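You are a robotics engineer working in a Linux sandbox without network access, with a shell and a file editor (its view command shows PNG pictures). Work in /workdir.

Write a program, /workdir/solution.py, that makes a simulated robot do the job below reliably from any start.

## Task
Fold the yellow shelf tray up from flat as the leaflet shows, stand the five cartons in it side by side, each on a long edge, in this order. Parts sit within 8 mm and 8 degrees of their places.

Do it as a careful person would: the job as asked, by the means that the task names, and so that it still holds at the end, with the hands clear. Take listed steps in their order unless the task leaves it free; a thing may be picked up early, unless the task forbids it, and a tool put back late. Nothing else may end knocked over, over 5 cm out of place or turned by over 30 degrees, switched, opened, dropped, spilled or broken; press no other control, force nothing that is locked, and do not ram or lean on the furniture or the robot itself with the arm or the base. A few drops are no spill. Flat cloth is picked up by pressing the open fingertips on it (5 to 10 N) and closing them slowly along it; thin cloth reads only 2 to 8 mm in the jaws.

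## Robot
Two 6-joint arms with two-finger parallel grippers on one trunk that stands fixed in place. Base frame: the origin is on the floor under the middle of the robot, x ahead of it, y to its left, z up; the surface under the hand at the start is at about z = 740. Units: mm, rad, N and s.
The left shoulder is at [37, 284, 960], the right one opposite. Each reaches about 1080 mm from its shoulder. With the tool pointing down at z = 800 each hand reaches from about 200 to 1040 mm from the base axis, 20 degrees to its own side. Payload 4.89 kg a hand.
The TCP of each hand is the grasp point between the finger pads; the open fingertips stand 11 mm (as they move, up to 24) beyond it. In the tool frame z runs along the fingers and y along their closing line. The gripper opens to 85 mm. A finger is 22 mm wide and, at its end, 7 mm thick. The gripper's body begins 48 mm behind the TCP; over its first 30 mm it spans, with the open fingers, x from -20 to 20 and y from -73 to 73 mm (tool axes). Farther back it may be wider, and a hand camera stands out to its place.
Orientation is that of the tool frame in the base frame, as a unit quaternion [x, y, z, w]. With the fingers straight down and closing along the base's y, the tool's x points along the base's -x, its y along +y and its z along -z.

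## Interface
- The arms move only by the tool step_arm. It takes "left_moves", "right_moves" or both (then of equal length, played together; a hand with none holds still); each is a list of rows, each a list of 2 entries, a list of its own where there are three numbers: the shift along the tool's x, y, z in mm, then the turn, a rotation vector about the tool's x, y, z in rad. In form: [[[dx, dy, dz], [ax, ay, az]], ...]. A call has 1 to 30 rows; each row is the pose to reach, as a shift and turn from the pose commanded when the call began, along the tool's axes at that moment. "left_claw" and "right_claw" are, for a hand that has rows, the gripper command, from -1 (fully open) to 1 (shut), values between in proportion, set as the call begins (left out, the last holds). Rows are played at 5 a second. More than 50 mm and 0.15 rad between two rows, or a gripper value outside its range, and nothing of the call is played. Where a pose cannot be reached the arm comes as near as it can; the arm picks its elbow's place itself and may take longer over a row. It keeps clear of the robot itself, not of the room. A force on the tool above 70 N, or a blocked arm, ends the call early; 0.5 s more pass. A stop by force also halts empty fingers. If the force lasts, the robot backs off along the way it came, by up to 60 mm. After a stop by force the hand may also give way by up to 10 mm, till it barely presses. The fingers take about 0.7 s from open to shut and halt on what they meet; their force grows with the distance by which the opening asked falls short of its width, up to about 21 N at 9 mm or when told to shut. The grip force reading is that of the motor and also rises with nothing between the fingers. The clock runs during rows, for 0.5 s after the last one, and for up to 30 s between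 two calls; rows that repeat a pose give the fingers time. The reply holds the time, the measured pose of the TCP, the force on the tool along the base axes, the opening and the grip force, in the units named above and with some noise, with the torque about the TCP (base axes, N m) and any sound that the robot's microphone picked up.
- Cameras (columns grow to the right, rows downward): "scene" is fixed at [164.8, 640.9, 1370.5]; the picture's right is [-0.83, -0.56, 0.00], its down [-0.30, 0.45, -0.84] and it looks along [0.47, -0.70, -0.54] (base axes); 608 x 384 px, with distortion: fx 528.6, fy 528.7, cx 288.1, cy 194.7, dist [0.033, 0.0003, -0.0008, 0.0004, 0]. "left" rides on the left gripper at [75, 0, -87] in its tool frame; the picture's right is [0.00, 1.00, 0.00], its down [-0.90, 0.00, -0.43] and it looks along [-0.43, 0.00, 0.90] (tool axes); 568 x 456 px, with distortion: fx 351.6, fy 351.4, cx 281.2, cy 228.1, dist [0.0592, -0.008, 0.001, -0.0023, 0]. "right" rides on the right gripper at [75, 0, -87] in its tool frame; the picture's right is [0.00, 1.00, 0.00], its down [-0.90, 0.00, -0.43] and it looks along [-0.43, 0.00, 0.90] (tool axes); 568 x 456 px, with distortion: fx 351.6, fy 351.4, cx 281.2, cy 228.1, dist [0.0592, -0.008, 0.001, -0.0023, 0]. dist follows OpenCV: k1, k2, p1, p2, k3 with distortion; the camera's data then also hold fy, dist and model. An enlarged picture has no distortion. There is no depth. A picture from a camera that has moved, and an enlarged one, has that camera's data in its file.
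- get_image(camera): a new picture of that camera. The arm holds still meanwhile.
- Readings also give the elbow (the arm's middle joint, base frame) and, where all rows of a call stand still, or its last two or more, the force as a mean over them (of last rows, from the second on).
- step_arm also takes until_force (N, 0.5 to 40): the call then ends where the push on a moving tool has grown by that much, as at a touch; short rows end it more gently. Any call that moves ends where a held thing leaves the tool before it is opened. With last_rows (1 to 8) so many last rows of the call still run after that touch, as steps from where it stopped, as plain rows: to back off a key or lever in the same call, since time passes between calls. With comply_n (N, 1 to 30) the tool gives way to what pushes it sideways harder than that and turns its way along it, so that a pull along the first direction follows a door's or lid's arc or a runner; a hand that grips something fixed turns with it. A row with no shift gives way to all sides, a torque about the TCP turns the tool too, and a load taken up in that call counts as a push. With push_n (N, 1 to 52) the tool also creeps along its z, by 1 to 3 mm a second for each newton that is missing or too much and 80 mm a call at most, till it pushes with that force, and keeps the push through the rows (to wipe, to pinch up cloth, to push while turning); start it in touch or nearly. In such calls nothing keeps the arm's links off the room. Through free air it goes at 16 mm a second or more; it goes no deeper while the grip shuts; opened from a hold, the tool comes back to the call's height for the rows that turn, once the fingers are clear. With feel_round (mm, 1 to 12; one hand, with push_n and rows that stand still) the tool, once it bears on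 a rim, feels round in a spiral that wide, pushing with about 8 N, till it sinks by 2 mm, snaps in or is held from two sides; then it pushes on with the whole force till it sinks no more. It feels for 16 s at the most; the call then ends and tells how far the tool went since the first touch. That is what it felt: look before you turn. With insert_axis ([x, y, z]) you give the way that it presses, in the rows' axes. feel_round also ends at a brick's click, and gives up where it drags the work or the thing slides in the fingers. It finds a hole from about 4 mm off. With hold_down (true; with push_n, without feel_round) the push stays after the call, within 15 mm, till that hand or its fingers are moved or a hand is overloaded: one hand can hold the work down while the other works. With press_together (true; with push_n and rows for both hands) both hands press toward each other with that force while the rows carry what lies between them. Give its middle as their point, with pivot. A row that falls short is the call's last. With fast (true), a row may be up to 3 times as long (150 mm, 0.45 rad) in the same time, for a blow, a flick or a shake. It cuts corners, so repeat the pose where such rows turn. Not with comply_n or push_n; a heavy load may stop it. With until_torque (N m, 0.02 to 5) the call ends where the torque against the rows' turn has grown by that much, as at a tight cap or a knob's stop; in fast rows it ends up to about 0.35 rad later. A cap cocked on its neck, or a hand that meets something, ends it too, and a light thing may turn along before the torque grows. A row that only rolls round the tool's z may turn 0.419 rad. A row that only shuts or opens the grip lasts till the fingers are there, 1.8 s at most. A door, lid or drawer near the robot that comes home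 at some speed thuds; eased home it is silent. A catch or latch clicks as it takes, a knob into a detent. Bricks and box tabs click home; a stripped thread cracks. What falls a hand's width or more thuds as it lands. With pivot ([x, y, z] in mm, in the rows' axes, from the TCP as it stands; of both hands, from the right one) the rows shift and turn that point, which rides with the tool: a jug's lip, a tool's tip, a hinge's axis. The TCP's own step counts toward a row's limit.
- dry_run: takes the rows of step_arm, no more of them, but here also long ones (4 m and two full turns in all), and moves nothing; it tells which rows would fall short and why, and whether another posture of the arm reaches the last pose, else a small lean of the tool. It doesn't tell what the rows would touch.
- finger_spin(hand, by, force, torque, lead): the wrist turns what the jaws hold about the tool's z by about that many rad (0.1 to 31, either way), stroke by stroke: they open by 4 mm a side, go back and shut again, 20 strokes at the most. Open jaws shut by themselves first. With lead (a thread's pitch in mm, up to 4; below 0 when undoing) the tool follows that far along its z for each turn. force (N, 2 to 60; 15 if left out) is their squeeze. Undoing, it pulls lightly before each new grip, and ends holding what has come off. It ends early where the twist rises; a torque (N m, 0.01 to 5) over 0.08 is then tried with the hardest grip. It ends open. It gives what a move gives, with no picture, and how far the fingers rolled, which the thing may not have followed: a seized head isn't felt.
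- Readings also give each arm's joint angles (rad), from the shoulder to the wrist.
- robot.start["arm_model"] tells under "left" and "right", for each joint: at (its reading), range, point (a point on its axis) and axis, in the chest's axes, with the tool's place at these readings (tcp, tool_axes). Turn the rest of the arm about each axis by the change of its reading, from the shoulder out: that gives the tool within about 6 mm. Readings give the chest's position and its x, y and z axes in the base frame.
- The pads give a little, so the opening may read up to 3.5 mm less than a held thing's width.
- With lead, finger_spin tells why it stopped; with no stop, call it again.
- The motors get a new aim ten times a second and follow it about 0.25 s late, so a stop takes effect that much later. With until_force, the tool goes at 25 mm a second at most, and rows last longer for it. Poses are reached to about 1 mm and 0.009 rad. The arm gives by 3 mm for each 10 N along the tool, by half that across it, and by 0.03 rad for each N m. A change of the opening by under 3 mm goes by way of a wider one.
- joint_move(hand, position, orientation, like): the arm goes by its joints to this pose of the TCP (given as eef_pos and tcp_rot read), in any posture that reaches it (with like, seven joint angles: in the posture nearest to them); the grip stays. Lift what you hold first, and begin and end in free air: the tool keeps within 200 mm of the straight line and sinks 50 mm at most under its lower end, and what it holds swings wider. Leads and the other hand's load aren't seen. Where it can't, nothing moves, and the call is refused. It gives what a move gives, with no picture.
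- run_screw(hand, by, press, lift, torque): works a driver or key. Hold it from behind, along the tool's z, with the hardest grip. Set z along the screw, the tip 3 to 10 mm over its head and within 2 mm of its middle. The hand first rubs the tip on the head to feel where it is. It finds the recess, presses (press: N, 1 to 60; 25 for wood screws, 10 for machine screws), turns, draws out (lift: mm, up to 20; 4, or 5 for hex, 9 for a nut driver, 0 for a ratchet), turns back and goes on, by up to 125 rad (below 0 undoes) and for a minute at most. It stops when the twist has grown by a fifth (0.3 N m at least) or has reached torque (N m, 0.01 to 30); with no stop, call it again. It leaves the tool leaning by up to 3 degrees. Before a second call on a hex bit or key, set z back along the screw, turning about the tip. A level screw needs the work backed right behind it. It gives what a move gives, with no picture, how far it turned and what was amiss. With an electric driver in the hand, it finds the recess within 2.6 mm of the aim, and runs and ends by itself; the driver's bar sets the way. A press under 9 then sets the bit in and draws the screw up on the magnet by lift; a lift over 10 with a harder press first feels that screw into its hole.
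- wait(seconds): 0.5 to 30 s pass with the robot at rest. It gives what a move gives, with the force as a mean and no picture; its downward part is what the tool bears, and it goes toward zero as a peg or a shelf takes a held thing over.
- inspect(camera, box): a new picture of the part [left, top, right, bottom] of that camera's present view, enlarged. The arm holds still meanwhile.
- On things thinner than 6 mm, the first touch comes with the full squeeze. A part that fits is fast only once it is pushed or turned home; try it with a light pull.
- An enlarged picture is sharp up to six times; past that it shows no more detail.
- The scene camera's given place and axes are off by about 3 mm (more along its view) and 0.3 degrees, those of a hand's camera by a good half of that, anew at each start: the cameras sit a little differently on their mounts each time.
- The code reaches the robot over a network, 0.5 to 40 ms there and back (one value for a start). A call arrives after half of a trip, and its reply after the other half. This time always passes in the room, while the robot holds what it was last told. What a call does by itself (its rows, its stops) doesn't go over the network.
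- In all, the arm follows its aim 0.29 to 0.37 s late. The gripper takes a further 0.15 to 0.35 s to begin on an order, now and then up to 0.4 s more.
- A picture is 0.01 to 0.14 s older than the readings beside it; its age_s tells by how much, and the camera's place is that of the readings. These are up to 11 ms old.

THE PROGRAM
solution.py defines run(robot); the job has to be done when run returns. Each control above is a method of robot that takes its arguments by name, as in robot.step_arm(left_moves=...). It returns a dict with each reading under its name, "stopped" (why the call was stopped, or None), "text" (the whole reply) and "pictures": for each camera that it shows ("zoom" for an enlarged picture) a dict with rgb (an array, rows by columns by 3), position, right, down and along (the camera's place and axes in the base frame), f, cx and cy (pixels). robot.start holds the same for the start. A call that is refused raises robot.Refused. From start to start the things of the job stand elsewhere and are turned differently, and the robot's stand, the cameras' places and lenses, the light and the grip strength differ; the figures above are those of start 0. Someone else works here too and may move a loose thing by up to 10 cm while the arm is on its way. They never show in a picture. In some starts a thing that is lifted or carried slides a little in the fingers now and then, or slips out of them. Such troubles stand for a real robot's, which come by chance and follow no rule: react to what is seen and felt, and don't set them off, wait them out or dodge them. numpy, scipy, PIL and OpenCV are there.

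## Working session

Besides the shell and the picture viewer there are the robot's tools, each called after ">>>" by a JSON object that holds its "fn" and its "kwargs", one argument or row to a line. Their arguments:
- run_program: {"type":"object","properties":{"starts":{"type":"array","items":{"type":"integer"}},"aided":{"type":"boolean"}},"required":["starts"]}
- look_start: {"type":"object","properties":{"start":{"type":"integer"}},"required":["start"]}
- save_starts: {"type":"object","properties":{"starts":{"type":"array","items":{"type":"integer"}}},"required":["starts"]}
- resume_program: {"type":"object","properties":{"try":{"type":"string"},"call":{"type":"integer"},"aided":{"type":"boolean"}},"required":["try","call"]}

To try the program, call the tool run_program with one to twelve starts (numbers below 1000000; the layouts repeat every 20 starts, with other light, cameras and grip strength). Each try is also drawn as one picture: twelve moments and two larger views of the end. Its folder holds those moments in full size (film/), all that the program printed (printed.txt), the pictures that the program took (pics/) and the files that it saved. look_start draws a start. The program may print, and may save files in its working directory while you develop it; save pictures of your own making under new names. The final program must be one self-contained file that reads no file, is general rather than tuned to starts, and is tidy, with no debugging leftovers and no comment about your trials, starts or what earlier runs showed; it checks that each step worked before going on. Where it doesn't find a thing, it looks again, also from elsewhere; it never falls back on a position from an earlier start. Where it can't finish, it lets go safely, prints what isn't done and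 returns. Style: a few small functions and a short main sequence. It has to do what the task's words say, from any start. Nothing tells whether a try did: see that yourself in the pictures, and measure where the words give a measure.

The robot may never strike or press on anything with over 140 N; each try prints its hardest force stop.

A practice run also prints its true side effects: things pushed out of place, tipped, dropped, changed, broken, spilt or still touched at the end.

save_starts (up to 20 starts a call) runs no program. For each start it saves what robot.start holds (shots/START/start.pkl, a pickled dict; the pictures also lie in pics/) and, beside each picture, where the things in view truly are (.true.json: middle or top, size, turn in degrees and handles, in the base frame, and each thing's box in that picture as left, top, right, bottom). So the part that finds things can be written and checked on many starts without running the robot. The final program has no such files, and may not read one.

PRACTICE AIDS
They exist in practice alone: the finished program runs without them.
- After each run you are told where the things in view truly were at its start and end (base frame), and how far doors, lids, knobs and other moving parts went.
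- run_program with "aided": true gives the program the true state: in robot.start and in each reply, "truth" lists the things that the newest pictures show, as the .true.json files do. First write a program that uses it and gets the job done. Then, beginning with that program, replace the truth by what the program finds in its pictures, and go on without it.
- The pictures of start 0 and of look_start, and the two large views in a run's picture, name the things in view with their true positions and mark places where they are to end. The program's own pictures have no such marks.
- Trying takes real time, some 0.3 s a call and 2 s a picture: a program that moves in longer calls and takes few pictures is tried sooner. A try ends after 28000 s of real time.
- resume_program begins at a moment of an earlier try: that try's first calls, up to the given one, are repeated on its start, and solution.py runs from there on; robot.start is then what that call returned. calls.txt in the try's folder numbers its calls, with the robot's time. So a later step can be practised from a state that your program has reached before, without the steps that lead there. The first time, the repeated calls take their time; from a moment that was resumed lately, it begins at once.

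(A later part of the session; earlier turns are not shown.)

```bash
cd /workdir; ls; ls src dev runs; wc -l src/* dev/*.py; cat dev/mk.sh
```

```text
dev
pics
runs
shots
solution.py
src
start0
dev:
aid.py
both.py
c1.py
coll.py
e1.py
e2.py
e3.py
e4.py
e5.py
e6.py
e7.py
e8.py
e9.py
geo.py
grip.py
lay.py
leaf.json
lib.py
mk.sh
o.png
plan1.py
prog.py
sheet.py
sheet0.png
sheet1.png
stub.py
tab.py

runs:
002_start1
003_start12
004_start7
005_start7
006_start7
007_start7
008_start7
009_start7
010_start7
011_start7
012_start7
013_start7
014_start7
015_start7
016_start7
017_start7
018_start7
019_start7
020_start7
021_start7
022_start7

src:
a_base.py
b_see.py
c_plan.py
d_fold.py
e_load.py
f_main.py
   167 src/a_base.py
   216 src/b_see.py
    90 src/c_plan.py
   132 src/d_fold.py
    45 src/e_load.py
    32 src/f_main.py
    51 dev/aid.py
   197 dev/both.py
    16 dev/c1.py
    58 dev/coll.py
    19 dev/e1.py
    30 dev/e2.py
    11 dev/e3.py
    11 dev/e4.py
    16 dev/e5.py
    16 dev/e6.py
     8 dev/e7.py
    17 dev/e8.py
    13 dev/e9.py
    27 dev/geo.py
    14 dev/grip.py
    32 dev/lay.py
   237 dev/lib.py
    40 dev/plan1.py
   682 dev/prog.py
    10 dev/sheet.py
    10 dev/stub.py
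    11 dev/tab.py
  2208 total
#!/bin/sh
cd /workdir
cat src/a_base.py src/b_see.py src/c_plan.py src/d_fold.py src/e_load.py src/f_main.py > dev/prog.py
if [ "$1" = final ]; then cp dev/prog.py solution.py; exit; fi
(cat dev/prog.py; echo; echo 'Rot=Rotation'; echo 'def unit(v): return np.asarray(v,float)/norm(v)'; cat dev/coll.py dev/aid.py "$@") > solution.py
```

```bash
cd /workdir; cat src/a_base.py src/b_see.py
```

```text
"""Fold the yellow shelf tray and stand the five cartons in it.

Lengths are in mm and angles in degrees; poses are 4 x 4 matrices. In the tray's frame u runs
along the tray to the robot's left, v across it toward the robot and z up from the table.
`end` is +1 for the left end (and the left hand), -1 for the right; `side` is +1 for the near
long wall, -1 for the far one.
"""
import cv2
import numpy as np
from numpy.linalg import inv, norm
from scipy.spatial.transform import Rotation

TABLE = 740.0
HAND = {1: "left", -1: "right"}
SIGNS = (1, -1)
LONG, THICK, TALL, BAND = 198.0, 21.0, 109.0, 25.0  # a carton, and its orange band
COMB_TOP = 115.0  # height of a carton that stands in its comb
FLOOR, RIM, INSIDE = 1.6, 54.0, 54.2  # the tray's floor, its rim, half its inner width
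GRIP_DEPTH = 20.0
LIFT = 45.0  # the tray is carried this high, above the combs
CLEAR = 135.0  # fingertips at this height pass over everything on the table


class Trouble(Exception):
    """A step did not go as it should."""


# ---------------------------------------------------------------- geometry

def shift(x=0.0, y=0.0, z=0.0):
    pose = np.eye(4)
    pose[:3, 3] = x, y, z
    return pose


def turn(axis, angle):
    pose, (i, j) = np.eye(4), {"x": (1, 2), "y": (2, 0), "z": (0, 1)}[axis]
    pose[i, i] = pose[j, j] = cos(angle)
    pose[j, i], pose[i, j] = sin(angle), -sin(angle)
    return pose


def sin(angle):
    return np.sin(np.radians(angle))


def cos(angle):
    return np.cos(np.radians(angle))


def on_table(x, y, yaw):
    return shift(x, y, TABLE) @ turn("z", yaw)


def heading(pose):
    return np.degrees(np.arctan2(pose[1, 0], pose[0, 0])) % 360


def apply(pose, points):
    return np.asarray(points, float) @ pose[:3, :3].T + pose[:3, 3]


def finger_reach(jaws):
    """How far the fingertips stand beyond the TCP at this opening."""
    return np.sqrt(57.5 ** 2 - (jaws / 2 - 5.7) ** 2) - 33.2


def tips(u, v, z, facing=90, jaws=0, lean=0):
    """Tool pose with the fingertips' middle at (u, v, z) and the camera out toward `facing`."""
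    return (shift(u, v, z) @ turn("y", lean) @ turn("z", facing) @ turn("x", 180)
            @ shift(z=-finger_reach(jaws)))


def toward(end):
    return 90 - 90 * end


def row(origin, pose):
    step = inv(origin) @ pose
    return [step[:3, 3], Rotation.from_matrix(step[:3, :3]).as_rotvec()]


def subdivide(pose, waypoints, step):
    poses = []
    for goal in waypoints:
        slide, spin = row(pose, goal)
        count = int(max(norm(slide) / step, norm(spin) / 0.13)) + 1
        for part in np.arange(1, count + 1) / count:
            between = shift(*slide * part)
            between[:3, :3] = Rotation.from_rotvec(spin * part).as_matrix()
            poses.append(pose @ between)
        pose = goal
    return poses


# ---------------------------------------------------------------- the arms

class Arms:
    """Absolute moves on top of the robot's relative rows."""

    def __init__(self, robot):
        self.robot, self.reply, self.clicks = robot, robot.start, 0
        self.aim = {end: self.measured(end) for end in SIGNS}
        self.home = {end: on_table(560, 330 * end, 180) for end in SIGNS}

    def measured(self, end):
        pose = shift(*self.reply[HAND[end] + "_eef_pos"])
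        pose[:3, :3] = Rotation.from_quat(self.reply[HAND[end] + "_tcp_rot"]).as_matrix()
        return pose

    def opening(self, end):
        return self.reply[HAND[end] + "_grip_width"]

    def move(self, end, waypoints, jaws=None, step=40, **options):
        """Go through the waypoints; False if a touch or a lost grip ended the move early."""
        poses = subdivide(self.aim[end], waypoints, step)
        if jaws is not None:
            options[HAND[end] + "_claw"] = 1 - jaws / 42.5
        for first in range(0, len(poses), 30):
            part = poses[first:first + 30]
            options[HAND[end] + "_moves"] = [[r.tolist() for r in row(self.aim[end], pose)] for pose in part]
            self.reply = self.robot.step_arm(**options)
            self.clicks += self.reply["text"].count("click")
            stop = self.reply["stopped"]
            short = norm(self.measured(end)[:3, 3] - part[-1][:3, 3]) > 15
            self.aim[end] = self.measured(end) if stop or short or "push_n" in options else part[-1]
            if stop and ("as was asked" in stop or "left the tool" in stop):
                return False
            if stop or (short and "push_n" not in options):
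                raise Trouble(f"the {HAND[end]} hand was held up ({stop or 'it fell short'})")
        return True

    def stay(self, end, rows=4, **options):
        return self.move(end, [self.aim[end]] * rows, **options)

    def nudge(self, end, offset, **options):
        return self.move(end, [shift(*offset) @ self.aim[end]], **options)

    def back_off(self, end, offset=(0, 0, 50)):
        """Leave a pressing contact, after which only the measured pose is known."""
        self.move(end, [shift(*offset) @ self.aim[end]] * 2, step=25)
        self.aim[end] = self.measured(end)

    def travel(self, end, goal, jaws=None, height=CLEAR):
        """Rise, cross over (never spinning the camera past the far side) and come down to goal."""
        level = TABLE + height + finger_reach(0)
        start, over = (shift(z=max(0, level - pose[2, 3])) @ pose for pose in (self.aim[end], goal))
        if start[2, 3] > self.aim[end][2, 3] + 1:
            self.move(end, [start])
        path = [over, goal]
        if abs(heading(start) - heading(over)) > 150:
            middle = (start[:3, 3] + over[:3, 3]) / 2
            path.insert(0, shift(*middle) @ turn("z", (heading(start) + heading(over)) / 2) @ turn("x", 180))
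        return self.move(end, path, jaws)

    def view(self, end):
        self.reply = {**self.reply, **self.robot.get_image(camera=HAND[end])}
        return View(self.reply["pictures"][HAND[end]], self.measured(end), self.opening(end))

    def hover(self, end, place, height, facing=0):
        """Hold the open hand's camera straight above a place."""
        self.travel(end, place @ shift(z=height) @ turn("z", facing) @ turn("x", 180)
                    @ turn("y", 11.5) @ shift(-75, 0, 87), jaws=85)

    def park(self, end):
        """Wait above this hand's cartons."""
        self.hover(end, self.home[end], 470)


# ---------------------------------------------------------------- seeing

class View:
    """A hand camera's picture, undistorted, doubled in size and sorted into colours."""

    def __init__(self, picture, tool, jaws):
        lens = np.array([[picture["f"], 0, picture["cx"]], [0, picture.get("fy", picture["f"]), picture["cy"]], [0, 0, 1]])
        rgb = cv2.undistort(picture["rgb"], lens, np.array(picture.get("dist", [0.0] * 5)))
        self.rgb = cv2.GaussianBlur(cv2.resize(rgb, None, fx=2, fy=2).astype(np.float32), (0, 0), 1.2)
        self.tool, self.eye = tool, np.array(picture["position"])
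        self.matrix = ([[2, 0, 0.5], [0, 2, 0.5], [0, 0, 1]] @ lens
                       @ np.array([picture["right"], picture["down"], picture["along"]]))
        tip = self.project(apply(tool, [(14, s * max(jaws / 2 - 4, 0), finger_reach(jaws)) for s in SIGNS]))
        self.free = np.ones(self.rgb.shape[:2], np.float32)  # where no finger is in the way
        self.free[int(tip[0, 1]):, :int(tip[1, 0]) + 1] = self.free[int(tip[0, 1]):, int(tip[0, 0]):] = 0
        red, green, blue = np.moveaxis(self.rgb, 2, 0)
        self.warm = np.clip(((red - blue) / (red + blue + 30) - 0.12) / 0.3, 0, 1)
        self.grey = np.percentile(green[(self.warm < 0.1) & (self.free > 0)], 60)
        self.dark = np.clip((0.75 - green / self.grey) / 0.2, 0, 1) * (1 - self.warm)

    def project(self, points):
        rays = (points - self.eye) @ self.matrix.T
        return np.clip(rays[..., :2] / np.maximum(rays[..., 2:], 1), -8000, 8000)

    def draw(self, pose, faces):
        mask = np.zeros(self.free.shape, np.uint8)
        for face in faces:
            cv2.fillPoly(mask, [np.int32(self.project(apply(pose, face)) * 16 + 0.5)], 1, shift=4)
        return mask

    def sample(self, image, points):
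        return cv2.remap(image * self.free, self.project(points).astype(np.float32), None, cv2.INTER_LINEAR)


def total(evidence, mask):
    return cv2.mean(evidence, mask)[0] * cv2.countNonZero(mask)


def climb(score, start, scales, sizes=(8, 4, 2, 1, 0.5, 0.25)):
    """Pattern search for the values that score highest."""
    best = np.array(start, float)
    record, steps = score(best), np.vstack([np.diag(scales), -np.diag(scales)])
    for size in sizes:
        before = None
        while before != record:
            before = record
            for step in steps * size:
                value = score(best + step)
                if value > record:
                    best, record = best + step, value
    return best


def plan_grid(height, cell=2.5):
    x, y = np.meshgrid(np.arange(200, 1100, cell), np.arange(-700, 700, cell), indexing="ij")
    return np.dstack([x, y, np.full_like(x, TABLE + height)])


def patches(mask, grid, least):
    """The places (x, y) in each large patch of a mask on the grid, the largest first."""
    mask = cv2.morphologyEx(np.uint8(mask), cv2.MORPH_CLOSE, np.ones((3, 3)))
    _, labels, stats, _ = cv2.connectedComponentsWithStats(cv2.morphologyEx(mask, cv2.MORPH_OPEN, np.ones((5, 5))))
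    cell = grid[1, 0, 0] - grid[0, 0, 0]
    return [grid[labels == i][:, :2] for i in np.argsort(-stats[:, 4]) if i and stats[i, 4] * cell ** 2 > least]


class Tray:
    """Where the tray is and how far each of its panels is bent."""

    def __init__(self):
        self.place = None
        self.walls = {side: 0.0 for side in SIGNS}
        self.ears = {(end, side): 0.0 for end in SIGNS for side in SIGNS}
        self.ends = {end: [0.0, 0.0] for end in SIGNS}  # the outer wall, and the inner one against it
        self.locked = {end: False for end in SIGNS}
        self.cartons = 0

    @property
    def pose(self):
        return on_table(*self.place)

    def wall_points(self, side, points):
        """Points (u, distance from the crease, distance inward) of a long wall in the tray's frame."""
        return apply(shift(0, 55, 0.8) @ turn("x", self.walls[side]), points) * (1, side, 1)

    def ear_points(self, end, side, outline, angle):
        return self.wall_points(side, [((105.4 + out * cos(angle)) * end, up, out * sin(angle)) for out, up in outline])

    def faces(self):
        faces = [[(107.7 * end, 55 * side, FLOOR) for end, side in ((1, 1), (1, -1), (-1, -1), (-1, 1))]]
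        for side in SIGNS:
            faces.append(self.wall_points(side, [(106, 0, 0), (106, 51.5, 0), (-106, 51.5, 0), (-106, 0, 0)]))
        for (end, side), angle in self.ears.items():
            outline = [(0, 2), (47.1, 2), (51.1, 6), (51.1, 34), (26.6, 48.3), (0, 50.3)]
            faces.append(self.ear_points(end, side, outline, angle))
        for end, (outer, inner) in self.ends.items():
            u, z = 107.7, 0.8
            for length, angle, root, tip in ((52, outer, 55.7, 55.7), (4.9, outer + inner / 2, 55.7, 55.7),
                                             (50, outer + inner, 52.5, 49.7)):
                u2, z2 = u + length * cos(angle), z + length * sin(angle)
                faces.append([(u * end, root, z), (u2 * end, tip, z2), (u2 * end, -tip, z2), (u * end, -root, z)])
                u, z = u2, z2
        return faces

    def outline(self):
        """Points (u, v, z, 0) along the edges of all panels."""
        points = np.vstack([np.linspace(a, b, int(norm(np.subtract(a, b)) / 25) + 1, endpoint=False)
                            for face in self.faces()[1:] for a, b in zip(face, np.roll(face, 1, axis=0))])
        return np.c_[points, np.zeros(len(points))]


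def box_faces(x0, x1, half=THICK / 2, z0=-TALL, z1=0):
    """The top and the sides of a box; a carton's frame is in the middle of its top, x toward its band."""
    ring = [(x0, -half), (x0, half), (x1, half), (x1, -half)]
    sides = [[(*a, z1), (*b, z1), (*b, z0), (*a, z0)] for a, b in zip(ring, ring[1:] + ring[:1])]
    return [[(*corner, z1) for corner in ring]] + sides


def tray_evidence(view):
    return (2 * view.warm - 1 + 0.7 * view.dark) * view.free


def fit_place(view, evidence, tray):
    faces = tray.faces()
    return climb(lambda place: total(evidence, view.draw(on_table(*place), faces)), tray.place, (1, 1, 0.4))


def fit_panels(view, evidence, tray):
    """Fit the tray's place together with the angles of its long walls and of its loose end flaps."""
    loose = [end for end in SIGNS if not tray.locked[end]]

    def score(values):
        tray.place, tray.walls = values[:3], dict(zip(SIGNS, np.clip(values[3:5], 0, 100)))
        tray.ends.update(zip(loose, np.clip(values[5:].reshape(-1, 2), 0, (90, 180))))
        return total(evidence, view.draw(tray.pose, tray.faces()))

    values = np.array([*tray.place, *tray.walls.values(), *np.ravel([tray.ends[end] for end in loose])])
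    score(climb(score, values, [1, 1, 0.4] + [3] * (len(values) - 3)))


def misfit(view, tray):
    """The share of the tray's expected picture in which the table shows instead."""
    mask = cv2.erode(view.draw(tray.pose, tray.faces()), np.ones((7, 7))) & np.uint8(view.free)
    return cv2.mean(1 - view.warm - view.dark, mask)[0] if cv2.countNonZero(mask) > 5000 else 1.0


def find_leaflet(views):
    """The leaflet's foot, as the line x = a + b y behind which nothing may go."""
    grid = plan_grid(0)
    white = np.max([view.sample(view.rgb.min(axis=2) / view.grey, grid) for view in views], axis=0) > 1.2
    found = patches(white & (grid[..., 0] > 550), grid, 6000)
    if not found:
        return None
    x, y = np.vstack(found).T
    lines = [(np.percentile(x - slope * y, 0.2), slope) for slope in np.arange(-0.4, 0.4, 0.01)]
    return max(lines, key=lambda line: np.sum(np.abs(x - line[1] * y - line[0] - 4) < 6))


def spot_tray(views, leaflet):
    grid = plan_grid(FLOOR)
    warm = np.max([view.sample(view.warm, grid) for view in views], axis=0) > 0.5
    found = patches(warm & (grid[..., 0] < leaflet[0] + leaflet[1] * grid[..., 1] + 5), grid, 15000)
    if found:
        (x, y), (a, b), angle = cv2.minAreaRect(np.float32(found[0]))
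        return np.array([x, y, (angle + 90 * (a < b)) % 180])


def spot_combs(arms, views, leaflet):
    grid = plan_grid(75)
    for end, view in zip(SIGNS, views):
        found = patches((view.sample(view.dark, grid) > 0.5) & (grid[..., 1] * end > 0), grid, 6000)
        if found:
            arms.home[end] = on_table(*found[0].mean(axis=0), 180)


def survey(arms, tray):
    """Look over the table from high up, from one place after another till the tray is found."""
    views = []
    for x in (470, 600, 370):
        for end in SIGNS:
            arms.travel(end, on_table(x, 220 * end, 180) @ tips(0, 0, 450, 0, 85), jaws=85)
        views = [arms.view(end) for end in SIGNS] + views
        leaflet = find_leaflet(views)
        tray.place = spot_tray(views, leaflet) if leaflet else None
        if tray.place is not None:
            spot_combs(arms, views, leaflet)
            return leaflet
    raise Trouble("the tray and its leaflet were not found")


def find_tray(arms, tray):
    """Measure the tray from straight above."""
    for _ in range(4):
        end, expected = (1 if tray.place[1] > 0 else -1), tray.place
        arms.park(-end)
        arms.hover(end, tray.pose, 350, facing=90)
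        view = arms.view(end)
        evidence = tray_evidence(view)
        tray.place = fit_place(view, evidence, tray)
        if np.all(np.abs(tray.place - expected) < (20, 20, 8)):
            fit_panels(view, evidence, tray)
            if misfit(view, tray) < 0.05:
                return view
            survey(arms, tray)
    raise Trouble("the tray does not look as it should")


def check_tray(view, tray):
    pass


def find_cartons(arms, end):
    arms.park(end)
    return cartons_in(arms.view(end), end)
```

```bash
cd /workdir; cat src/c_plan.py src/d_fold.py src/e_load.py src/f_main.py
```

```text
# ---------------------------------------------------------------- finding room

def hand_balls(*stations):
    """Balls (u, v, z, radius) that cover a hand at each station (the arguments of `tips`)."""
    balls = []
    for u, v, z, facing, jaws, *lean in stations:
        finger = [(jaws / 2 + 3, finger_reach(jaws) - 10, 12), (jaws / 2 + 12, -18, 18), (43 + jaws / 7, -62, 20)]
        hand = np.array([(0, s * y, h, r) for s in SIGNS for y, h, r in finger]
                        + [(0, 0, -110, 42), (0, 0, -170, 42), (0, 0, -240, 50), (-40, 0, -101, 19), (80, 0, -99, 20)])
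        balls.append(np.c_[apply(tips(u, v, z, facing, jaws, *lean), hand[:, :3]), hand[:, 3]])
    return np.vstack(balls)


def wall_room(side):
    return hand_balls(*[(70 * end, 124 * side, 0, 90, 0) for end in SIGNS],
                      *[(56 * end, -28 * side, 0, 90, 85) for end in SIGNS])


def ear_room(end):
    return hand_balls((-62 * end, 0, 0, toward(-end), 35),
                      *[(u * end, v * side, 15, toward(end), 0) for side in SIGNS for u, v in ((126, 91), (141, 60))])


def end_room(end):
    return hand_balls((-62 * end, 0, 0, toward(-end), 35), (232 * end, 0, 0, toward(-end), 0),
                      (135 * end, 0, 47, 90, 40, 35 * end))


def clearance(balls, places, cartons, leaflet):
    """For each place (x, y, yaw) of the tray, how far its balls stay from cartons, combs and leaflet."""
    u, v, z, radius = balls.T
    x0, y0, yaw = np.atleast_2d(places).T[:, :, None]
    x, y = x0 + cos(yaw) * u - sin(yaw) * v, y0 + sin(yaw) * u + cos(yaw) * v
    gap = (leaflet[0] + leaflet[1] * y - x + 0.3 * z) / 1.08
    for cx, cy, angle in cartons:
        along = np.abs((x - cx) * cos(angle) + (y - cy) * sin(angle))
        across = np.abs((y - cy) * cos(angle) - (x - cx) * sin(angle))
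        for length, width, top in ((LONG / 2, THICK / 2, COMB_TOP), (75, 28, 30)):
            beyond = [np.maximum(d, 0) ** 2 for d in (along - length, across - width, z - top)]
            gap = np.minimum(gap, np.sqrt(beyond[0] + beyond[1] + beyond[2]))
    return (gap - radius).min(axis=1)


def best_place(tray, balls, cartons, leaflet, nearest_x):
    """The place to work in: roomy, square to the robot, on the table and with a free way to it."""
    here, outline = tray.place, tray.outline()
    places = np.array([(here[0] + dx, here[1] + dy, 90 + yaw) for dx in range(-120, 121, 10)
                       for dy in range(-160, 161, 10) for yaw in range(-24, 25, 6)])
    front = (places[:, :1] + cos(places[:, 2:]) * outline[:, 0] - sin(places[:, 2:]) * outline[:, 1]).min(axis=1)
    places = places[front >= nearest_x]
    room = np.minimum(clearance(balls, places, cartons, leaflet), clearance(outline, places, cartons, leaflet) + 10)
    merit = np.minimum(room, 40) - 0.04 * norm(places[:, :2] - here[:2], axis=1) - 0.2 * np.abs(places[:, 2] - 90)
    lifted = outline + [0, 0, LIFT - 12, 0]
    needed = min(8, clearance(lifted, here, cartons, leaflet)[0] - 1)
    for place in places[np.argsort(-merit)]:
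        if clearance(lifted, np.linspace(here, place, 15), cartons, leaflet).min() >= needed:
            return place
    raise Trouble("there is no free place for the tray")


def carry_tray(arms, tray, place):
    """Move the tray by a long wall that stands."""
    side = 1 if tray.walls[1] > 70 else -1
    end = 1 if tray.place[1] > 0 else -1
    grip = tips(0, 56 * side, 20, toward(end))
    arms.park(-end)
    take_station(arms, tray, end, grip, jaws=40)
    arms.stay(end, jaws=0)
    if not 0.5 < arms.opening(end) < 6:
        raise Trouble("the tray's wall is not in the hand")
    way = [on_table(*step) @ shift(z=LIFT) @ grip for step in np.linspace(tray.place, place, 5)]
    tray.place = place
    if not arms.move(end, way + [tray.pose @ grip], step=20):
        raise Trouble("the tray slipped out of the hand")
    arms.stay(end, jaws=40)


def make_room(arms, tray, balls, leaflet, nearest_x):
    """Move the tray if the hands would come too near anything at their next work."""
    cartons = find_cartons(arms, 1) + find_cartons(arms, -1)
    room = clearance(balls, tray.place, cartons, leaflet)[0]
    if room < 22 or abs(tray.place[2] - 90) > 28:
        place = best_place(tray, balls, cartons, leaflet, nearest_x)
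        if clearance(balls, place, cartons, leaflet)[0] > room + 4 or abs(tray.place[2] - 90) > 28:
            carry_tray(arms, tray, place)
            find_tray(arms, tray)
    if clearance(balls, tray.place, cartons, leaflet)[0] < 3:
        raise Trouble("the hands have no room beside the tray")


# ---------------------------------------------------------------- folding

def take_station(arms, tray, end, station, jaws):
    """Bring a hand down to a pose in the tray's frame, once it sees that the tray is still there."""
    goal = tray.pose @ station
    arms.travel(end, shift(z=70) @ goal, jaws)
    check_tray(arms.view(end), tray)
    arms.move(end, [goal], step=20)


def touch_down(arms, end, depth=14):
    if arms.nudge(end, (0, 0, -depth), step=2.5, until_force=2.5):
        raise Trouble(f"the {HAND[end]} hand felt nothing under it")


def hold_floor(arms, tray, end, u, v, facing, jaws):
    """Press the tray's floor to the table with two fingertips, and keep pressing."""
    take_station(arms, tray, end, tips(u, v, 8, facing, jaws), jaws)
    touch_down(arms, end)
    arms.stay(end, 5, push_n=35, hold_down=True)


def peel(arms, tray, end, edge, outward, facing, force, angle):
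    """Raise a flat panel a little: press the shut fingers on its edge and let friction lift it."""
    edge, outward = np.array([*edge, 0.0]), np.array([*outward, 0.0])
    take_station(arms, tray, end, tips(*(edge + 17 * outward + (0, 0, 8)), facing), jaws=0)
    touch_down(arms, end)
    outward = tray.pose[:3, :3] @ outward
    arms.nudge(end, -6.5 * outward)
    start = arms.aim[end]
    push = dict(push_n=force, insert_axis=(-outward @ start[:3, :3]).round(3).tolist())
    arms.stay(end, 6, **push)
    arc = [51.5 * (outward * (cos(a + 3) - cos(3)) + (0, 0, sin(a))) for a in np.linspace(0, angle, 10)[1:]]
    arms.move(end, [shift(*offset) @ arms.aim[end] for offset in arc], **push)
    arms.robot.wait(seconds=3)
    arms.back_off(end, 30 * outward - (0, 0, 8))


def crease(arms, end, path, way_back):
    """Bend a panel well past square and hold it there, so that it springs back to square."""
    arms.move(end, path, step=7)
    arms.robot.wait(seconds=10)
    arms.move(end, path[::-1][:way_back], step=10)
    arms.nudge(end, (0, 0, 50))


def fold_wall(arms, tray, side, bend):
    end = side if tray.place[2] <= 90 else -side  # the pairing that keeps the arms apart
    arms.park(end)
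    hold_floor(arms, tray, -end, -56 * end, -28 * side, 90, 85)
    at = lambda v, z: tray.pose @ tips(70 * end, (v + 11) * side, z)
    if tray.walls[side] < 45:
        peel(arms, tray, end, (25 * end, 106.5 * side), (0, side), 90, 13, 36)
        arms.move(end, [at(113, 10), at(113, 2)], step=20)
        if not arms.move(end, [at(105, 2), at(102, 12)], step=3, until_force=10):
            raise Trouble("the fingers did not get under the long wall")
    else:
        take_station(arms, tray, end, inv(tray.pose) @ at(96, 24), jaws=0)
    rise = [at(96, 24), at(87, 33), at(74, 38)]
    crease(arms, end, rise + [at(55 + 39 * cos(a), 39 * sin(a)) for a in np.linspace(90, bend, 6)], 7)
    arms.back_off(-end)
    tray.walls[side] = 90


def fold_ears(arms, tray, end, bends):
    arms.park(end)
    hold_floor(arms, tray, -end, -62 * end, 0, toward(-end), 35)
    for side, bend in bends.items():
        at = lambda a, radius=35.5: tips((105.4 + radius * cos(a)) * end, (55 - radius * sin(a)) * side, 15, toward(end))
        take_station(arms, tray, end, at(-60, 42), jaws=0)
        crease(arms, end, [tray.pose @ at(a) for a in np.linspace(-25, bend, 8)], 6)
        tray.ears[end, side] = 90
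    arms.back_off(-end)


def raise_end(arms, tray, end):
    """Push the end wall up with the shut fingers, its inner wall leaning over the tray."""
    at = lambda u, z, facing=toward(-end): tips((u + 11) * end, 0, z, facing)
    if tray.ends[end][0] < 15:
        peel(arms, tray, end, (214.5 * end, 0), (end, 0), toward(-end), 6, 55)
    else:
        take_station(arms, tray, end, at(221, 10), jaws=0)
    arms.move(end, [tray.pose @ at(221, 2)], step=15)
    if not arms.move(end, [tray.pose @ at(211, 2), tray.pose @ at(205, 10)], step=3, until_force=10):
        raise Trouble("the fingers did not get under the end flap")
    path = [(197, 19), (185, 25), (161, 30), (152, 42), (141, 51), (127, 58), (112, 62)]
    arms.move(end, [tray.pose @ at(u, z) for u, z in path] + [tray.pose @ at(110, 62, 90)], step=7)


def straddle(tray, end, u, z, jaws, lean=0):
    """Tool pose with the jaws across the end wall and the tip of the outer pad at (u, z)."""
    return tray.pose @ tips((u - jaws / 2 * cos(lean)) * end, 0, z + jaws / 2 * sin(lean), 90, jaws, lean * end)


def roll_inner_wall(arms, tray, end):
    """One finger stands the outer wall up while the other turns the inner wall down."""
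    swing = [straddle(tray, end, 113 + 46.5 * cos(a), 62 - 46.5 * sin(a), 40, a) for a in range(0, 36, 7)]
    upright = [straddle(tray, end, 110, 37, 40, a) for a in range(35, -1, -7)]
    arms.move(end, swing[:1], jaws=40, step=8)
    arms.move(end, swing[1:] + upright + [straddle(tray, end, 110, 24, 40)], step=7)


def lock_end(arms, tray, end):
    """Pinch the double wall shut and press on its top till both tabs click into their slots."""
    clicks = arms.clicks
    for jaws, z in ((30, 22), (21, 14), (13, 12), (6, 12)):
        pose = straddle(tray, end, 109.2, z, jaws)
        if not arms.move(end, [pose] * 2, jaws=jaws if jaws > 6 else 0, step=4):
            arms.move(end, [pose] * 2, step=4)
    arms.stay(end, 8, push_n=20)
    arms.stay(end, 3, jaws=22)
    arms.back_off(end, (0, 0, 60))
    arms.move(end, [tray.pose @ tips(102 * end, 0, RIM + 7)], jaws=0, step=8)
    touch_down(arms, end)
    arms.stay(end, 6, push_n=12)
    arms.back_off(end)
    return arms.clicks - clicks >= 2


def fold_end(arms, tray, end):
    arms.park(end)
    hold_floor(arms, tray, -end, -62 * end, 0, toward(-end), 35)
    if tray.ends[end][0] < 80:
        raise_end(arms, tray, end)
        roll_inner_wall(arms, tray, end)
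    else:
        take_station(arms, tray, end, inv(tray.pose) @ straddle(tray, end, 112, 24, 40), jaws=40)
    tray.locked[end] = lock_end(arms, tray, end)
    tray.ends[end] = [90, 180]
    arms.back_off(-end)


# ---------------------------------------------------------------- loading

GRIP = tips(0, 0, -GRIP_DEPTH, 0, THICK)  # the tool in the carton's frame


def pick_carton(arms, end, place):
    carton = on_table(*place) @ shift(z=COMB_TOP)
    arms.travel(end, shift(z=GRIP_DEPTH + 12) @ carton @ GRIP, jaws=42)
    carton = fit_carton(arms.view(end), carton)
    arms.move(end, [shift(z=GRIP_DEPTH + 6) @ carton @ GRIP])
    if not arms.move(end, [carton @ GRIP], step=5, until_force=5):
        raise Trouble("a finger met the carton's top")
    arms.stay(end, jaws=0)
    if abs(arms.opening(end) - THICK) > 4:
        raise Trouble("the carton is not in the hand")
    arms.view(end)
    arms.nudge(end, (0, 0, 35), step=12)
    arms.nudge(end, (0, 0, 110), step=30)


def stand_carton(arms, tray, end):
    at = lambda v, foot: tray.pose @ shift(0, v, foot + TALL) @ turn("z", 180) @ inv(held)
    held = inv(GRIP)
    lookout = at(105, 170)
    arms.nudge(end, (min(0, lookout[0, 3] - arms.aim[end][0, 3]), 0, 0), step=30)
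    arms.move(end, [lookout], step=30)
    view = arms.view(end)
    held = fit_held(view, held)
    refit_tray(view, tray, held)
    slot = -INSIDE + (THICK + 0.2) * (tray.cartons + 0.5)
    last = tray.cartons == 4
    foot = FLOOR + 1 if tray.cartons == 0 else FLOOR + GRIP_DEPTH + 3
    arms.move(end, [at(slot + 6, 130), at(slot + 6, RIM + 6)], step=20)
    if last:
        arms.move(end, [at(slot - 1, RIM + 6), at(slot, RIM + 6)], step=2)
    ok = arms.move(end, [at(slot + 6 * (not last), foot)], step=5, until_force=5)
    fit_held(arms.view(end), held)
    if not last:
        arms.move(end, [at(slot - 2.5, foot)], step=2)
    arms.stay(end, 5, jaws=THICK + 4)
    arms.nudge(end, (0, 0, 50), step=15)
    arms.view(end)
    tray.cartons += 1


def run(robot):
    arms, tray = Arms(robot), Tray()
    leaflet = survey(arms, tray)
    find_tray(arms, tray)
    cartons = find_cartons(arms, 1) + find_cartons(arms, -1)
    nearest_x = min([apply(tray.pose, tray.outline()[:, :3])[:, 0].min()] + [c[0] - 90 for c in cartons]) - 10
    sides = sorted(SIGNS, key=lambda side: -clearance(wall_room(side), tray.place, cartons, leaflet)[0])
    for side in sides:
        if side != sides[0]:
            make_room(arms, tray, np.vstack([wall_room(side), ear_room(1), ear_room(-1)]), leaflet, nearest_x)
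        fold_wall(arms, tray, side, 156)
        find_tray(arms, tray)
    for end in SIGNS:
        make_room(arms, tray, ear_room(end), leaflet, nearest_x)
        fold_ears(arms, tray, end, {1: 125, -1: 125})
        find_tray(arms, tray)
    for end in SIGNS:
        make_room(arms, tray, end_room(end), leaflet, nearest_x)
        fold_end(arms, tray, end)
        find_tray(arms, tray)
    for end in SIGNS:
        arms.park(-end)
        for _ in range(3):
            cartons = find_cartons(arms, end)
            if cartons:
                pick_carton(arms, end, min(cartons, key=lambda c: abs(c[1])))
                stand_carton(arms, tray, end)
    arms.hover(-1, tray.pose, 420, 90)
    arms.view(-1)
    arms.park(-1)
```

```bash
cd /workdir; cat dev/aid.py dev/stub.py dev/coll.py dev/lay.py; cat shots/7/pics/000_scene.true.json | head -c 3000
```

```text
# ================= development wrapper (not part of the final program)
import pickle, sys, copy
np.set_printoptions(suppress=True, precision=1)
LOG=[]; TR={}; STATE={}
_view=Arms.view
def _v(self,end):
    v=_view(self,end); v.truth=self.reply.get('truth'); p=dict(self.reply['pictures'][HAND[end]]); p['rgb']=cv2.imencode('.png',p['rgb'])[1]
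    f=sys._getframe(1); label=f.f_code.co_name; g=f; tray=None
    while g and tray is None: tray=g.f_locals.get('tray'); g=g.f_back
    LOG.append(dict(label=label,up=f.f_back.f_code.co_name,end=end,pic=p,tool=self.measured(end),jaws=self.opening(end),truth=v.truth,tray=copy.deepcopy(tray.__dict__) if tray else None,clock=self.reply['clock']))
    return v
Arms.view=_v
def tparts(T): return {''.join(w[0] for w in t['name'].replace('yellow shelf tray','').split()) or 'b':t for t in T or [] if 'shelf' in t['name']}
def tplace(T):
    P=tparts(T)
    if 'b' not in P: return None
    b=P['b']; yaw=b['yaw']%180
    if 'low' in P and 'row' in P:
        d=np.subtract(P['low']['centre'],P['row']['centre']); yaw=(yaw+np.clip((np.degrees(np.arctan2(d[1],d[0]))%180)-yaw,-.5,.5))
    return np.array([*b['centre'][:2],yaw])
def tangles(T): return ' '.join(f"{k}={t['now']:.0f}" for k,t in sorted(tparts(T).items()) if abs(t.get('now',0))>3)
def tcartons(T): return [t for t in T or [] if t['name']=='sealed battery carton']
_find_tray=find_tray
def find_tray(arms,tray):
    v=_find_tray(arms,tray); t=tplace(v.truth)
    print(f"{arms.reply['clock']:.0f} tray",tray.place,'err',tray.place-t if t is not None else '','walls',np.array(list(tray.walls.values())),'ends',np.ravel(list(tray.ends.values())).round(),'clicks',arms.clicks,'|',tangles(v.truth))
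    return v
_move=Arms.move
def _m(self,end,waypoints,jaws=None,step=40,**o):
    global WORST
    P=subdivide(self.aim[end],waypoints,step); M=self.robot.start.get('arm_model',ARM_MODEL); q=self.reply[HAND[end]+'_joint angles']; O=self.measured(-end)
    oh=hand_spheres(O[:3,3],O[:3,:3],self.opening(-end)); oa=arm_spheres(M[HAND[-end]],self.reply[HAND[-end]+'_joint angles']); g=a=999
    for T in P[::-2][::-1]:
        q,_=arm_ik(M[HAND[end]],T[:3,3],T[:3,:3],q); h=hand_spheres(T[:3,3],T[:3,:3],max(self.opening(end),jaws or 0)); m=arm_spheres(M[HAND[end]],q)
        g=min(g,gap(h,oh)); a=min(a,gap(np.vstack([h,m]),oa),gap(m,oh))
    f=sys._getframe(1); names=[]
    while f and len(names)<4: names.append(f.f_code.co_name); f=f.f_back
    if min(g,a)<12: print('CLOSE hand/arm',round(g),round(a),names)
    if g<0: raise RuntimeError('hands would meet')
    r=_move(self,end,waypoints,jaws,step,**o)
    for l in self.reply['text'].split('\n'):
        if not l.startswith(('left_','right_','chest','clock','left joints','right joints','stopped in','stops so','heard: click')): print('NOTE',l[:200],names[:2])
    if self.reply['stopped'] and 'touch_down' not in names: print('STOP',self.reply['stopped'][:90],names[:2])
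    return r
Arms.move=_m
_run=run
def run(robot):
    try: _run(robot)
    finally: pickle.dump(LOG,open('log.pkl','wb'))
def cartons_in(view,end):
    C=[np.array([*t['centre'][:2],(t['yaw']+90)%180+90]) for t in tcartons(view.truth) if t['centre'][2]>798 and t['centre'][1]*end>0]
    return C
def fit_carton(view,carton): return carton
def fit_held(view,held):
    T=view.tool@held; c=apply(T,[0,0,-TALL/2]); t=min(tcartons(view.truth),key=lambda t:norm(t['centre']-c))
    d=(t['centre']-c)@T[:3,:3]; print('  held off',d,t['tilt'])
    return held@shift(d[0])
def refit_tray(view,tray,held):
    t=tplace(view.truth); print('  tray moved',t-tray.place); tray.place=t
from scipy.spatial.distance import cdist as _cdist
def _seg(a,b,r,step=None):
    a,b=np.array(a,float),np.array(b,float); n=max(2,int(np.linalg.norm(b-a)/(step or r*.7))+2)
    return np.c_[np.linspace(a,b,n),np.full(n,r)]
_G={}
def grip_spheres(w):
    w=int(round(min(max(w,0),85)/5)*5)
    if w in _G: return _G[w]
    a=np.arcsin((w/2-5.7)/57.5); Fp=np.array([13.2+57.5*np.sin(a),-77.5+57.5*np.cos(a)]); Cp=Fp+[18,-6.5]
    d=np.radians(40)-a; K=np.array([30.6+31.5*np.cos(d)+3.76*np.sin(d),-83.5+31.5*np.sin(d)-3.76*np.cos(d)])
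    tip=Fp[1]+44.3; S=[]
    for s in (1,-1):
        for x in (-7.5,0,7.5):
            S.append(_seg((x,s*(w/2+3.5),tip-3.5),(x,s*(w/2+3.5),tip-36),3.7,4))
            S.append(_seg((x*.6,s*(w/2+9),tip-10),(x*.6,s*(w/2+9),tip-40),4.2,4))
            for A,B in ((Fp,Cp),(Cp,K),(K,(30.6,-83.5))): S.append(_seg((x,s*A[0],A[1]),(x,s*B[0],B[1]),6.5,6))
            S.append(_seg((x*1.75,s*Fp[0],Fp[1]),(x*1.75,s*13.2,-77.5),6.5,6))
        S.append(_seg((0,s*10,-62),(0,s*30,-95),13))
        S.append(_seg((-44,s*7,-94),(-44,s*7,-110),13))
    S+= [_seg((0,0,-130),(0,0,-200),39,12),np.array([[81,0,-99,20.]]),_seg((40,0,-122),(70,0,-108),7)]
    S+= [np.array([[27*np.cos(t),27*np.sin(t),-113,12] for t in np.arange(0,6.28,.5)])]
    _G[w]=np.vstack(S); return _G[w]
def arm_fk(M,q):
    T=np.eye(4); P=[];A=[]
    for i in range(7):
        p=T[:3,:3]@M['point'][i]+T[:3,3]; a=T[:3,:3]@M['axis'][i]; P.append(p);A.append(a)
        if i==2: continue
        R=Rot.from_rotvec(a*(q[i]-M['at'][i])).as_matrix(); D=np.eye(4); D[:3,:3]=R; D[:3,3]=p-R@p; T=D@T
    o=np.array([0,0,960.])
    return np.array(P)+o,np.array(A),T[:3,:3]@M['tcp']+T[:3,3]+o,T[:3,:3]@np.array(M['tool_axes']).T
def arm_ik(M,p,R,q):
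    q=np.array(q,float)
    for it in range(40):
        P,A,t,Q=arm_fk(M,q); e=np.r_[p-t,300*Rot.from_matrix(R@Q.T).as_rotvec()]
        if np.linalg.norm(e)<.5: break
        J=np.vstack([np.cross(A,t-P).T,300*A.T]); dq=np.linalg.solve(J.T@J+25*np.eye(7),J.T@e); q+=dq*min(1,.4/np.abs(dq).max())
    return q,np.linalg.norm(e)
def arm_spheres(M,q):
    P,A,t,Q=arm_fk(M,q); z=Q[:,2]; w2=t-242*z; n=unit(P[5]-P[4]); m=unit(w2-P[5])
    return np.vstack([_seg(P[1],P[3]+n*138,60),_seg(P[3]+n*138,P[3],60),_seg(P[3],P[4],44),_seg(P[4]-n*18,P[5],42),_seg(P[5]-m*18,w2,42),_seg(w2-z*18,w2+z*50,42)])
def hand_spheres(p,R,w):
    G=grip_spheres(w); return np.c_[G[:,:3]@R.T+p,G[:,3]]
def gap(A,B): return (_cdist(A[:,:3],B[:,:3])-A[:,3:]-B[:,3]).min()
def guard(b,paths,claws):
    M=b.r.start['arm_model'] if 'arm_model' in b.r.start else ARM_MODEL
    q={h:b.last[h+'_joint angles'] for h in M}; worst=(1e9,)
    for i in range(len(next(iter(paths.values())))):
        S={}
        for h in M:
            p,R=paths[h][i] if h in paths else b.cmd[h]
            q[h],_=arm_ik(M[h],p,R,q[h])
            w=(1-claws[h])*42.5 if h in claws else b.last[h+'_grip_width']
            S[h]=(hand_spheres(p,R,w),arm_spheres(M[h],q[h]))
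        g=gap(S['left'][0],S['right'][0]); a=min(gap(np.vstack(S['left']),S['right'][1]),gap(S['left'][1],S['right'][0]))
        worst=min(worst,(min(g,a),round(g),round(a),i))
    if worst[0]<12: print('CLOSE hand/arm/row',worst[1:])
    if worst[0]<2: raise RuntimeError('hands would meet')
ARM_MODEL={'left': {'at': [0.17052, 0.1857, 0.0, 1.65894, 1.84464, 1.5708, 0.17052], 'range': [[-2.96706, 2.96706], [-1.65806, 1.95477], [0.0, 0.0], [0.03491, 2.86234], [-1.15192, 4.76475], [-2.96706, 2.96706], [-3.05433, 3.05433]], 'point': [[60.0, 420.0, 0.0], [36.6, 284.0, 0.0], [36.6, 284.0, 0.0], [136.2, 399.8, 417.7], [508.1, 335.8, 311.7], [486.5, 210.6, 311.7], [585.1, 193.6, 211.7]], 'axis': [[0.0, 0.0, -1.0], [0.1696, 0.9855, 0.0], [0.0, 0.0, 0.0], [0.1696, 0.9855, 0.0], [-0.1696, -0.9855, 0.0], [0.9855, -0.1696, 0.0], [0.0, 0.0001, 1.0]], 'slides': [False, False, False, False, False, False, False], 'tcp': [585.1, 193.6, 69.6], 'tool_axes': [[-1.0, 0.0, 0.0], [0.0, 1.0, -0.0001], [0.0, -0.0001, -1.0]]}, 'right': {'at': [0.12915, -0.02967, 0.0, 1.76418, 1.73451, 1.5708, 0.12915], 'range': [[-2.96706, 2.96706], [-1.65806, 1.95477], [0.0, 0.0], [0.03491, 2.86234], [-1.15192, 4.76475], [-2.96706, 2.96706], [-3.05433, 3.05433]], 'point': [[60.0, -420.0, 0.0], [42.2, -283.2, 0.0], [42.2, -283.2, 0.0], [46.6, -414.7, 424.8], [430.1, -364.9, 360.9], [413.8, -239.0, 360.9], [512.9, -226.1, 260.9]], 'axis': [[0.0, 0.0, 1.0], [-0.1287, 0.9917, 0.0], [0.0, 0.0, 0.0], [-0.1287, 0.9917, 0.0], [0.1287, -0.9917, 0.0], [-0.9917, -0.1287, 0.0], [0.0, 0.0001, -1.0]], 'slides': [False, False, False, False, False, False, False], 'tcp': [512.9, -226.1, 118.9], 'tool_axes': [[-1.0, 0.0, 0.0], [0.0, 1.0, 0.0001], [0.0, 0.0001, -1.0]]}}
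import json,pickle,numpy as np,cv2
def layout(s):
    th={}
    for c in ['scene','left','right']:
        for t in json.load(open(f'/workdir/shots/{s}/pics/000_{c}.true.json'))['things']:
            th[(t['name'],tuple(t['centre']))]=t
    T=list(th.values())
    tray=[t for t in T if t['name']=='yellow shelf tray'][0]
    return (tray['centre'][0],tray['centre'][1],np.radians(tray['yaw']%180)),[(t['centre'][0],t['centre'][1],np.radians(t['yaw'])) for t in T if t['name']=='sealed battery carton']
def proj(c,P):
    d=P-c['position']; q=np.stack([d@c['right'],d@c['down'],d@c['along']],-1)
    x=q[...,:2]/q[...,2:]; k=c.get('dist',[0]*5); r=(x**2).sum(-1,keepdims=True)
    return x*(1+k[0]*r+k[1]*r*r)*c['f']+[c['cx'],c['cy']]
if __name__=='__main__':
    X,Y=np.meshgrid(np.arange(250,1150,3.),np.arange(-700,700,3.),indexing='ij'); P=np.stack([X,Y,0*X+740],-1); rows=[];out={}
    for s in range(20):
        d=pickle.load(open(f'/workdir/shots/{s}/start.pkl','rb')); M=np.zeros(X.shape,np.uint8); V=np.zeros(X.shape+(3,),np.uint8)
        tr,cs=layout(s)
        for h in ('left','right'):
            c=d['pictures'][h]; m=proj(c,P).astype('f'); im=cv2.remap(c['rgb'],m,None,1)
            t=np.median(c['rgb'][:270].min(2)[(c['rgb'][:270,:,2]>=c['rgb'][:270,:,0]*.9)&(c['rgb'][:270].max(2)>50)])
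            M|=(im.min(2)>1.35*t)&(X>tr[0]+60)&(abs(Y-tr[1])<330); V=np.where(im.max(2,keepdims=True)>V.max(2,keepdims=True),im,V)
        M=cv2.morphologyEx(cv2.morphologyEx(M,cv2.MORPH_CLOSE,np.ones((3,3))),cv2.MORPH_OPEN,np.ones((5,5)))
        n,L,S,_=cv2.connectedComponentsWithStats(M); K=np.isin(L,[i for i in range(1,n) if S[i,4]>400])
        best=None
        if K.any():
            js=np.where(K.any(0))[0]; fx=X[K.argmax(0)[js],0]; fy=Y[0,js]
            best=max(((np.abs(fx-a*fy-np.percentile(fx-a*fy,2))<4).sum(),a,np.percentile(fx-a*fy,2)) for a in np.arange(-.35,.35,.01))
            cv2.line(V,(0,int((best[2]-700*best[1]-250)/3)),(466,int((best[2]+700*best[1]-250)/3)),(255,0,0),2); out[s]=best[1:]
        rows.append(cv2.resize(V[::-1,::-1,::-1],(300,193)))
    json.dump(out,open('/workdir/dev/leaf.json','w'))
    cv2.imwrite('/workdir/dev/o.png',cv2.vconcat([cv2.hconcat(rows[i:i+5]) for i in range(0,20,5)]))
{"time_s": 0.0, "things": [{"name": "yellow shelf tray", "centre": [706.0, -24.0, 741.0], "size": [215.0, 110.0, 2.0], "yaw": -91.0, "tilt": 0, "foot_top_z": [740.0, 742.0], "box": [231, 202, 331, 267]}, {"name": "sealed battery carton", "centre": [794.0, 347.0, 800.0], "size": [198.0, 21.0, 109.0], "yaw": -8.0, "tilt": 0, "foot_top_z": [746.0, 855.0], "box": [175, 115, 244, 170]}, {"name": "sealed battery carton", "centre": [786.0, 292.0, 800.0], "size": [198.0, 21.0, 109.0], "yaw": -8.0, "tilt": 0, "foot_top_z": [746.0, 855.0], "box": [184, 121, 255, 180]}, {"name": "sealed battery carton", "centre": [779.0, 236.0, 800.0], "size": [198.0, 21.0, 109.0], "yaw": -8.0, "tilt": 0, "foot_top_z": [746.0, 855.0], "box": [195, 129, 266, 189]}, {"name": "sealed battery carton", "centre": [663.0, -314.0, 800.0], "size": [198.0, 21.0, 109.0], "yaw": -35.0, "tilt":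 0, "foot_top_z": [746.0, 855.0], "box": [316, 258, 440, 324]}, {"name": "sealed battery carton", "centre": [631.0, -360.0, 800.0], "size": [198.0, 21.0, 109.0], "yaw": -35.0, "tilt": 0, "foot_top_z": [746.0, 855.0], "box": [323, 282, 456, 352]}, {"name": "carton comb", "centre": [647.0, -337.0, 755.0], "size": [112.0, 150.0, 30.0], "yaw": -125.0, "tilt": 0, "foot_top_z": [740.0, 770.0], "box": [340, 330, 435, 361]}, {"name": "yellow shelf tray right inner wall", "centre": [701.0, -214.0, 741.0], "handles": [[701.0, -232.0, 741.0]], "moves": "turns", "axis": [-1.0, 0.02, 0.0], "pivot": [702.0, -188.0, 741.0], "now": -0.0, "shut_open": [90.0, 0.0], "box": [315, 257, 361, 284]}, {"name": "yellow shelf tray right wall top", "centre": [702.0, -186.0, 741.0], "moves": "turns", "axis": [-1.0, 0.02, 0.0], "pivot": [702.0, -183.0, 741.0], "now": -0.0, "shut_open": [90.0, 0.0], "box": [313, 256, 350, 282]}, {"name": "yellow shelf tray right outer wall", "centre": [703.0, -158.0, 741.0], "moves": "turns", "axis": [-1.0, 0.02, 0.0], "pivot": [703.0, -131.0, 741.0], "now": 0.0, "shut_open": [90.0, 0.0], "box": [294, 244, 350, 282]}, {"name": "yellow shelf tray right front ear", "centre": [623.0, -151.0, 741.0], "handles": [[627.0, -170.0, 741.0]], "moves": "turns", "axis": [-1.0, 0.02, 0.0], "pivot": [622.0, -127.0, 741.0], "now": 0.0, "shut_open": [90.0, 0.0], "box": [275, 267, 309, 289]}, {"name": "yellow shelf tray right back ear", "centre": [782.0, -155.0, 741.0], "handles": [[778.0, -174.0, 741.0]], "moves": "turns", "axis": [-1.0, 0.02, 0.0], "pivot": [785.0, -131.0, 741.0], "now": 0.0, "shut_open": [90.0, 0.0], "box": [331, 234, 359, 254]}, {"name": "yellow shelf tray left front ear", "centre": [629.0, 107.0, 741.0], "handles": [[633.0, 126.0, 741.0]], "moves": "turns", "axis":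 [1.0, -0.02, 0.0], "pivot": [626.0, 83.0, 741.0], "now": -0.0, "shut_open": [90.0, 0.0], "box": [207, 212, 231, 230]}, {"name": "yellow shelf tray left inner wall", "centre": [710.0, 166.0, 741.0], "handles": [[710.0, 184.0, 741.0]], "moves": "turns", "axis": [1.0, -0.02, 0.0], "pivot": [709.0, 141.0, 741.0], "now": -0.0, "shut_
```

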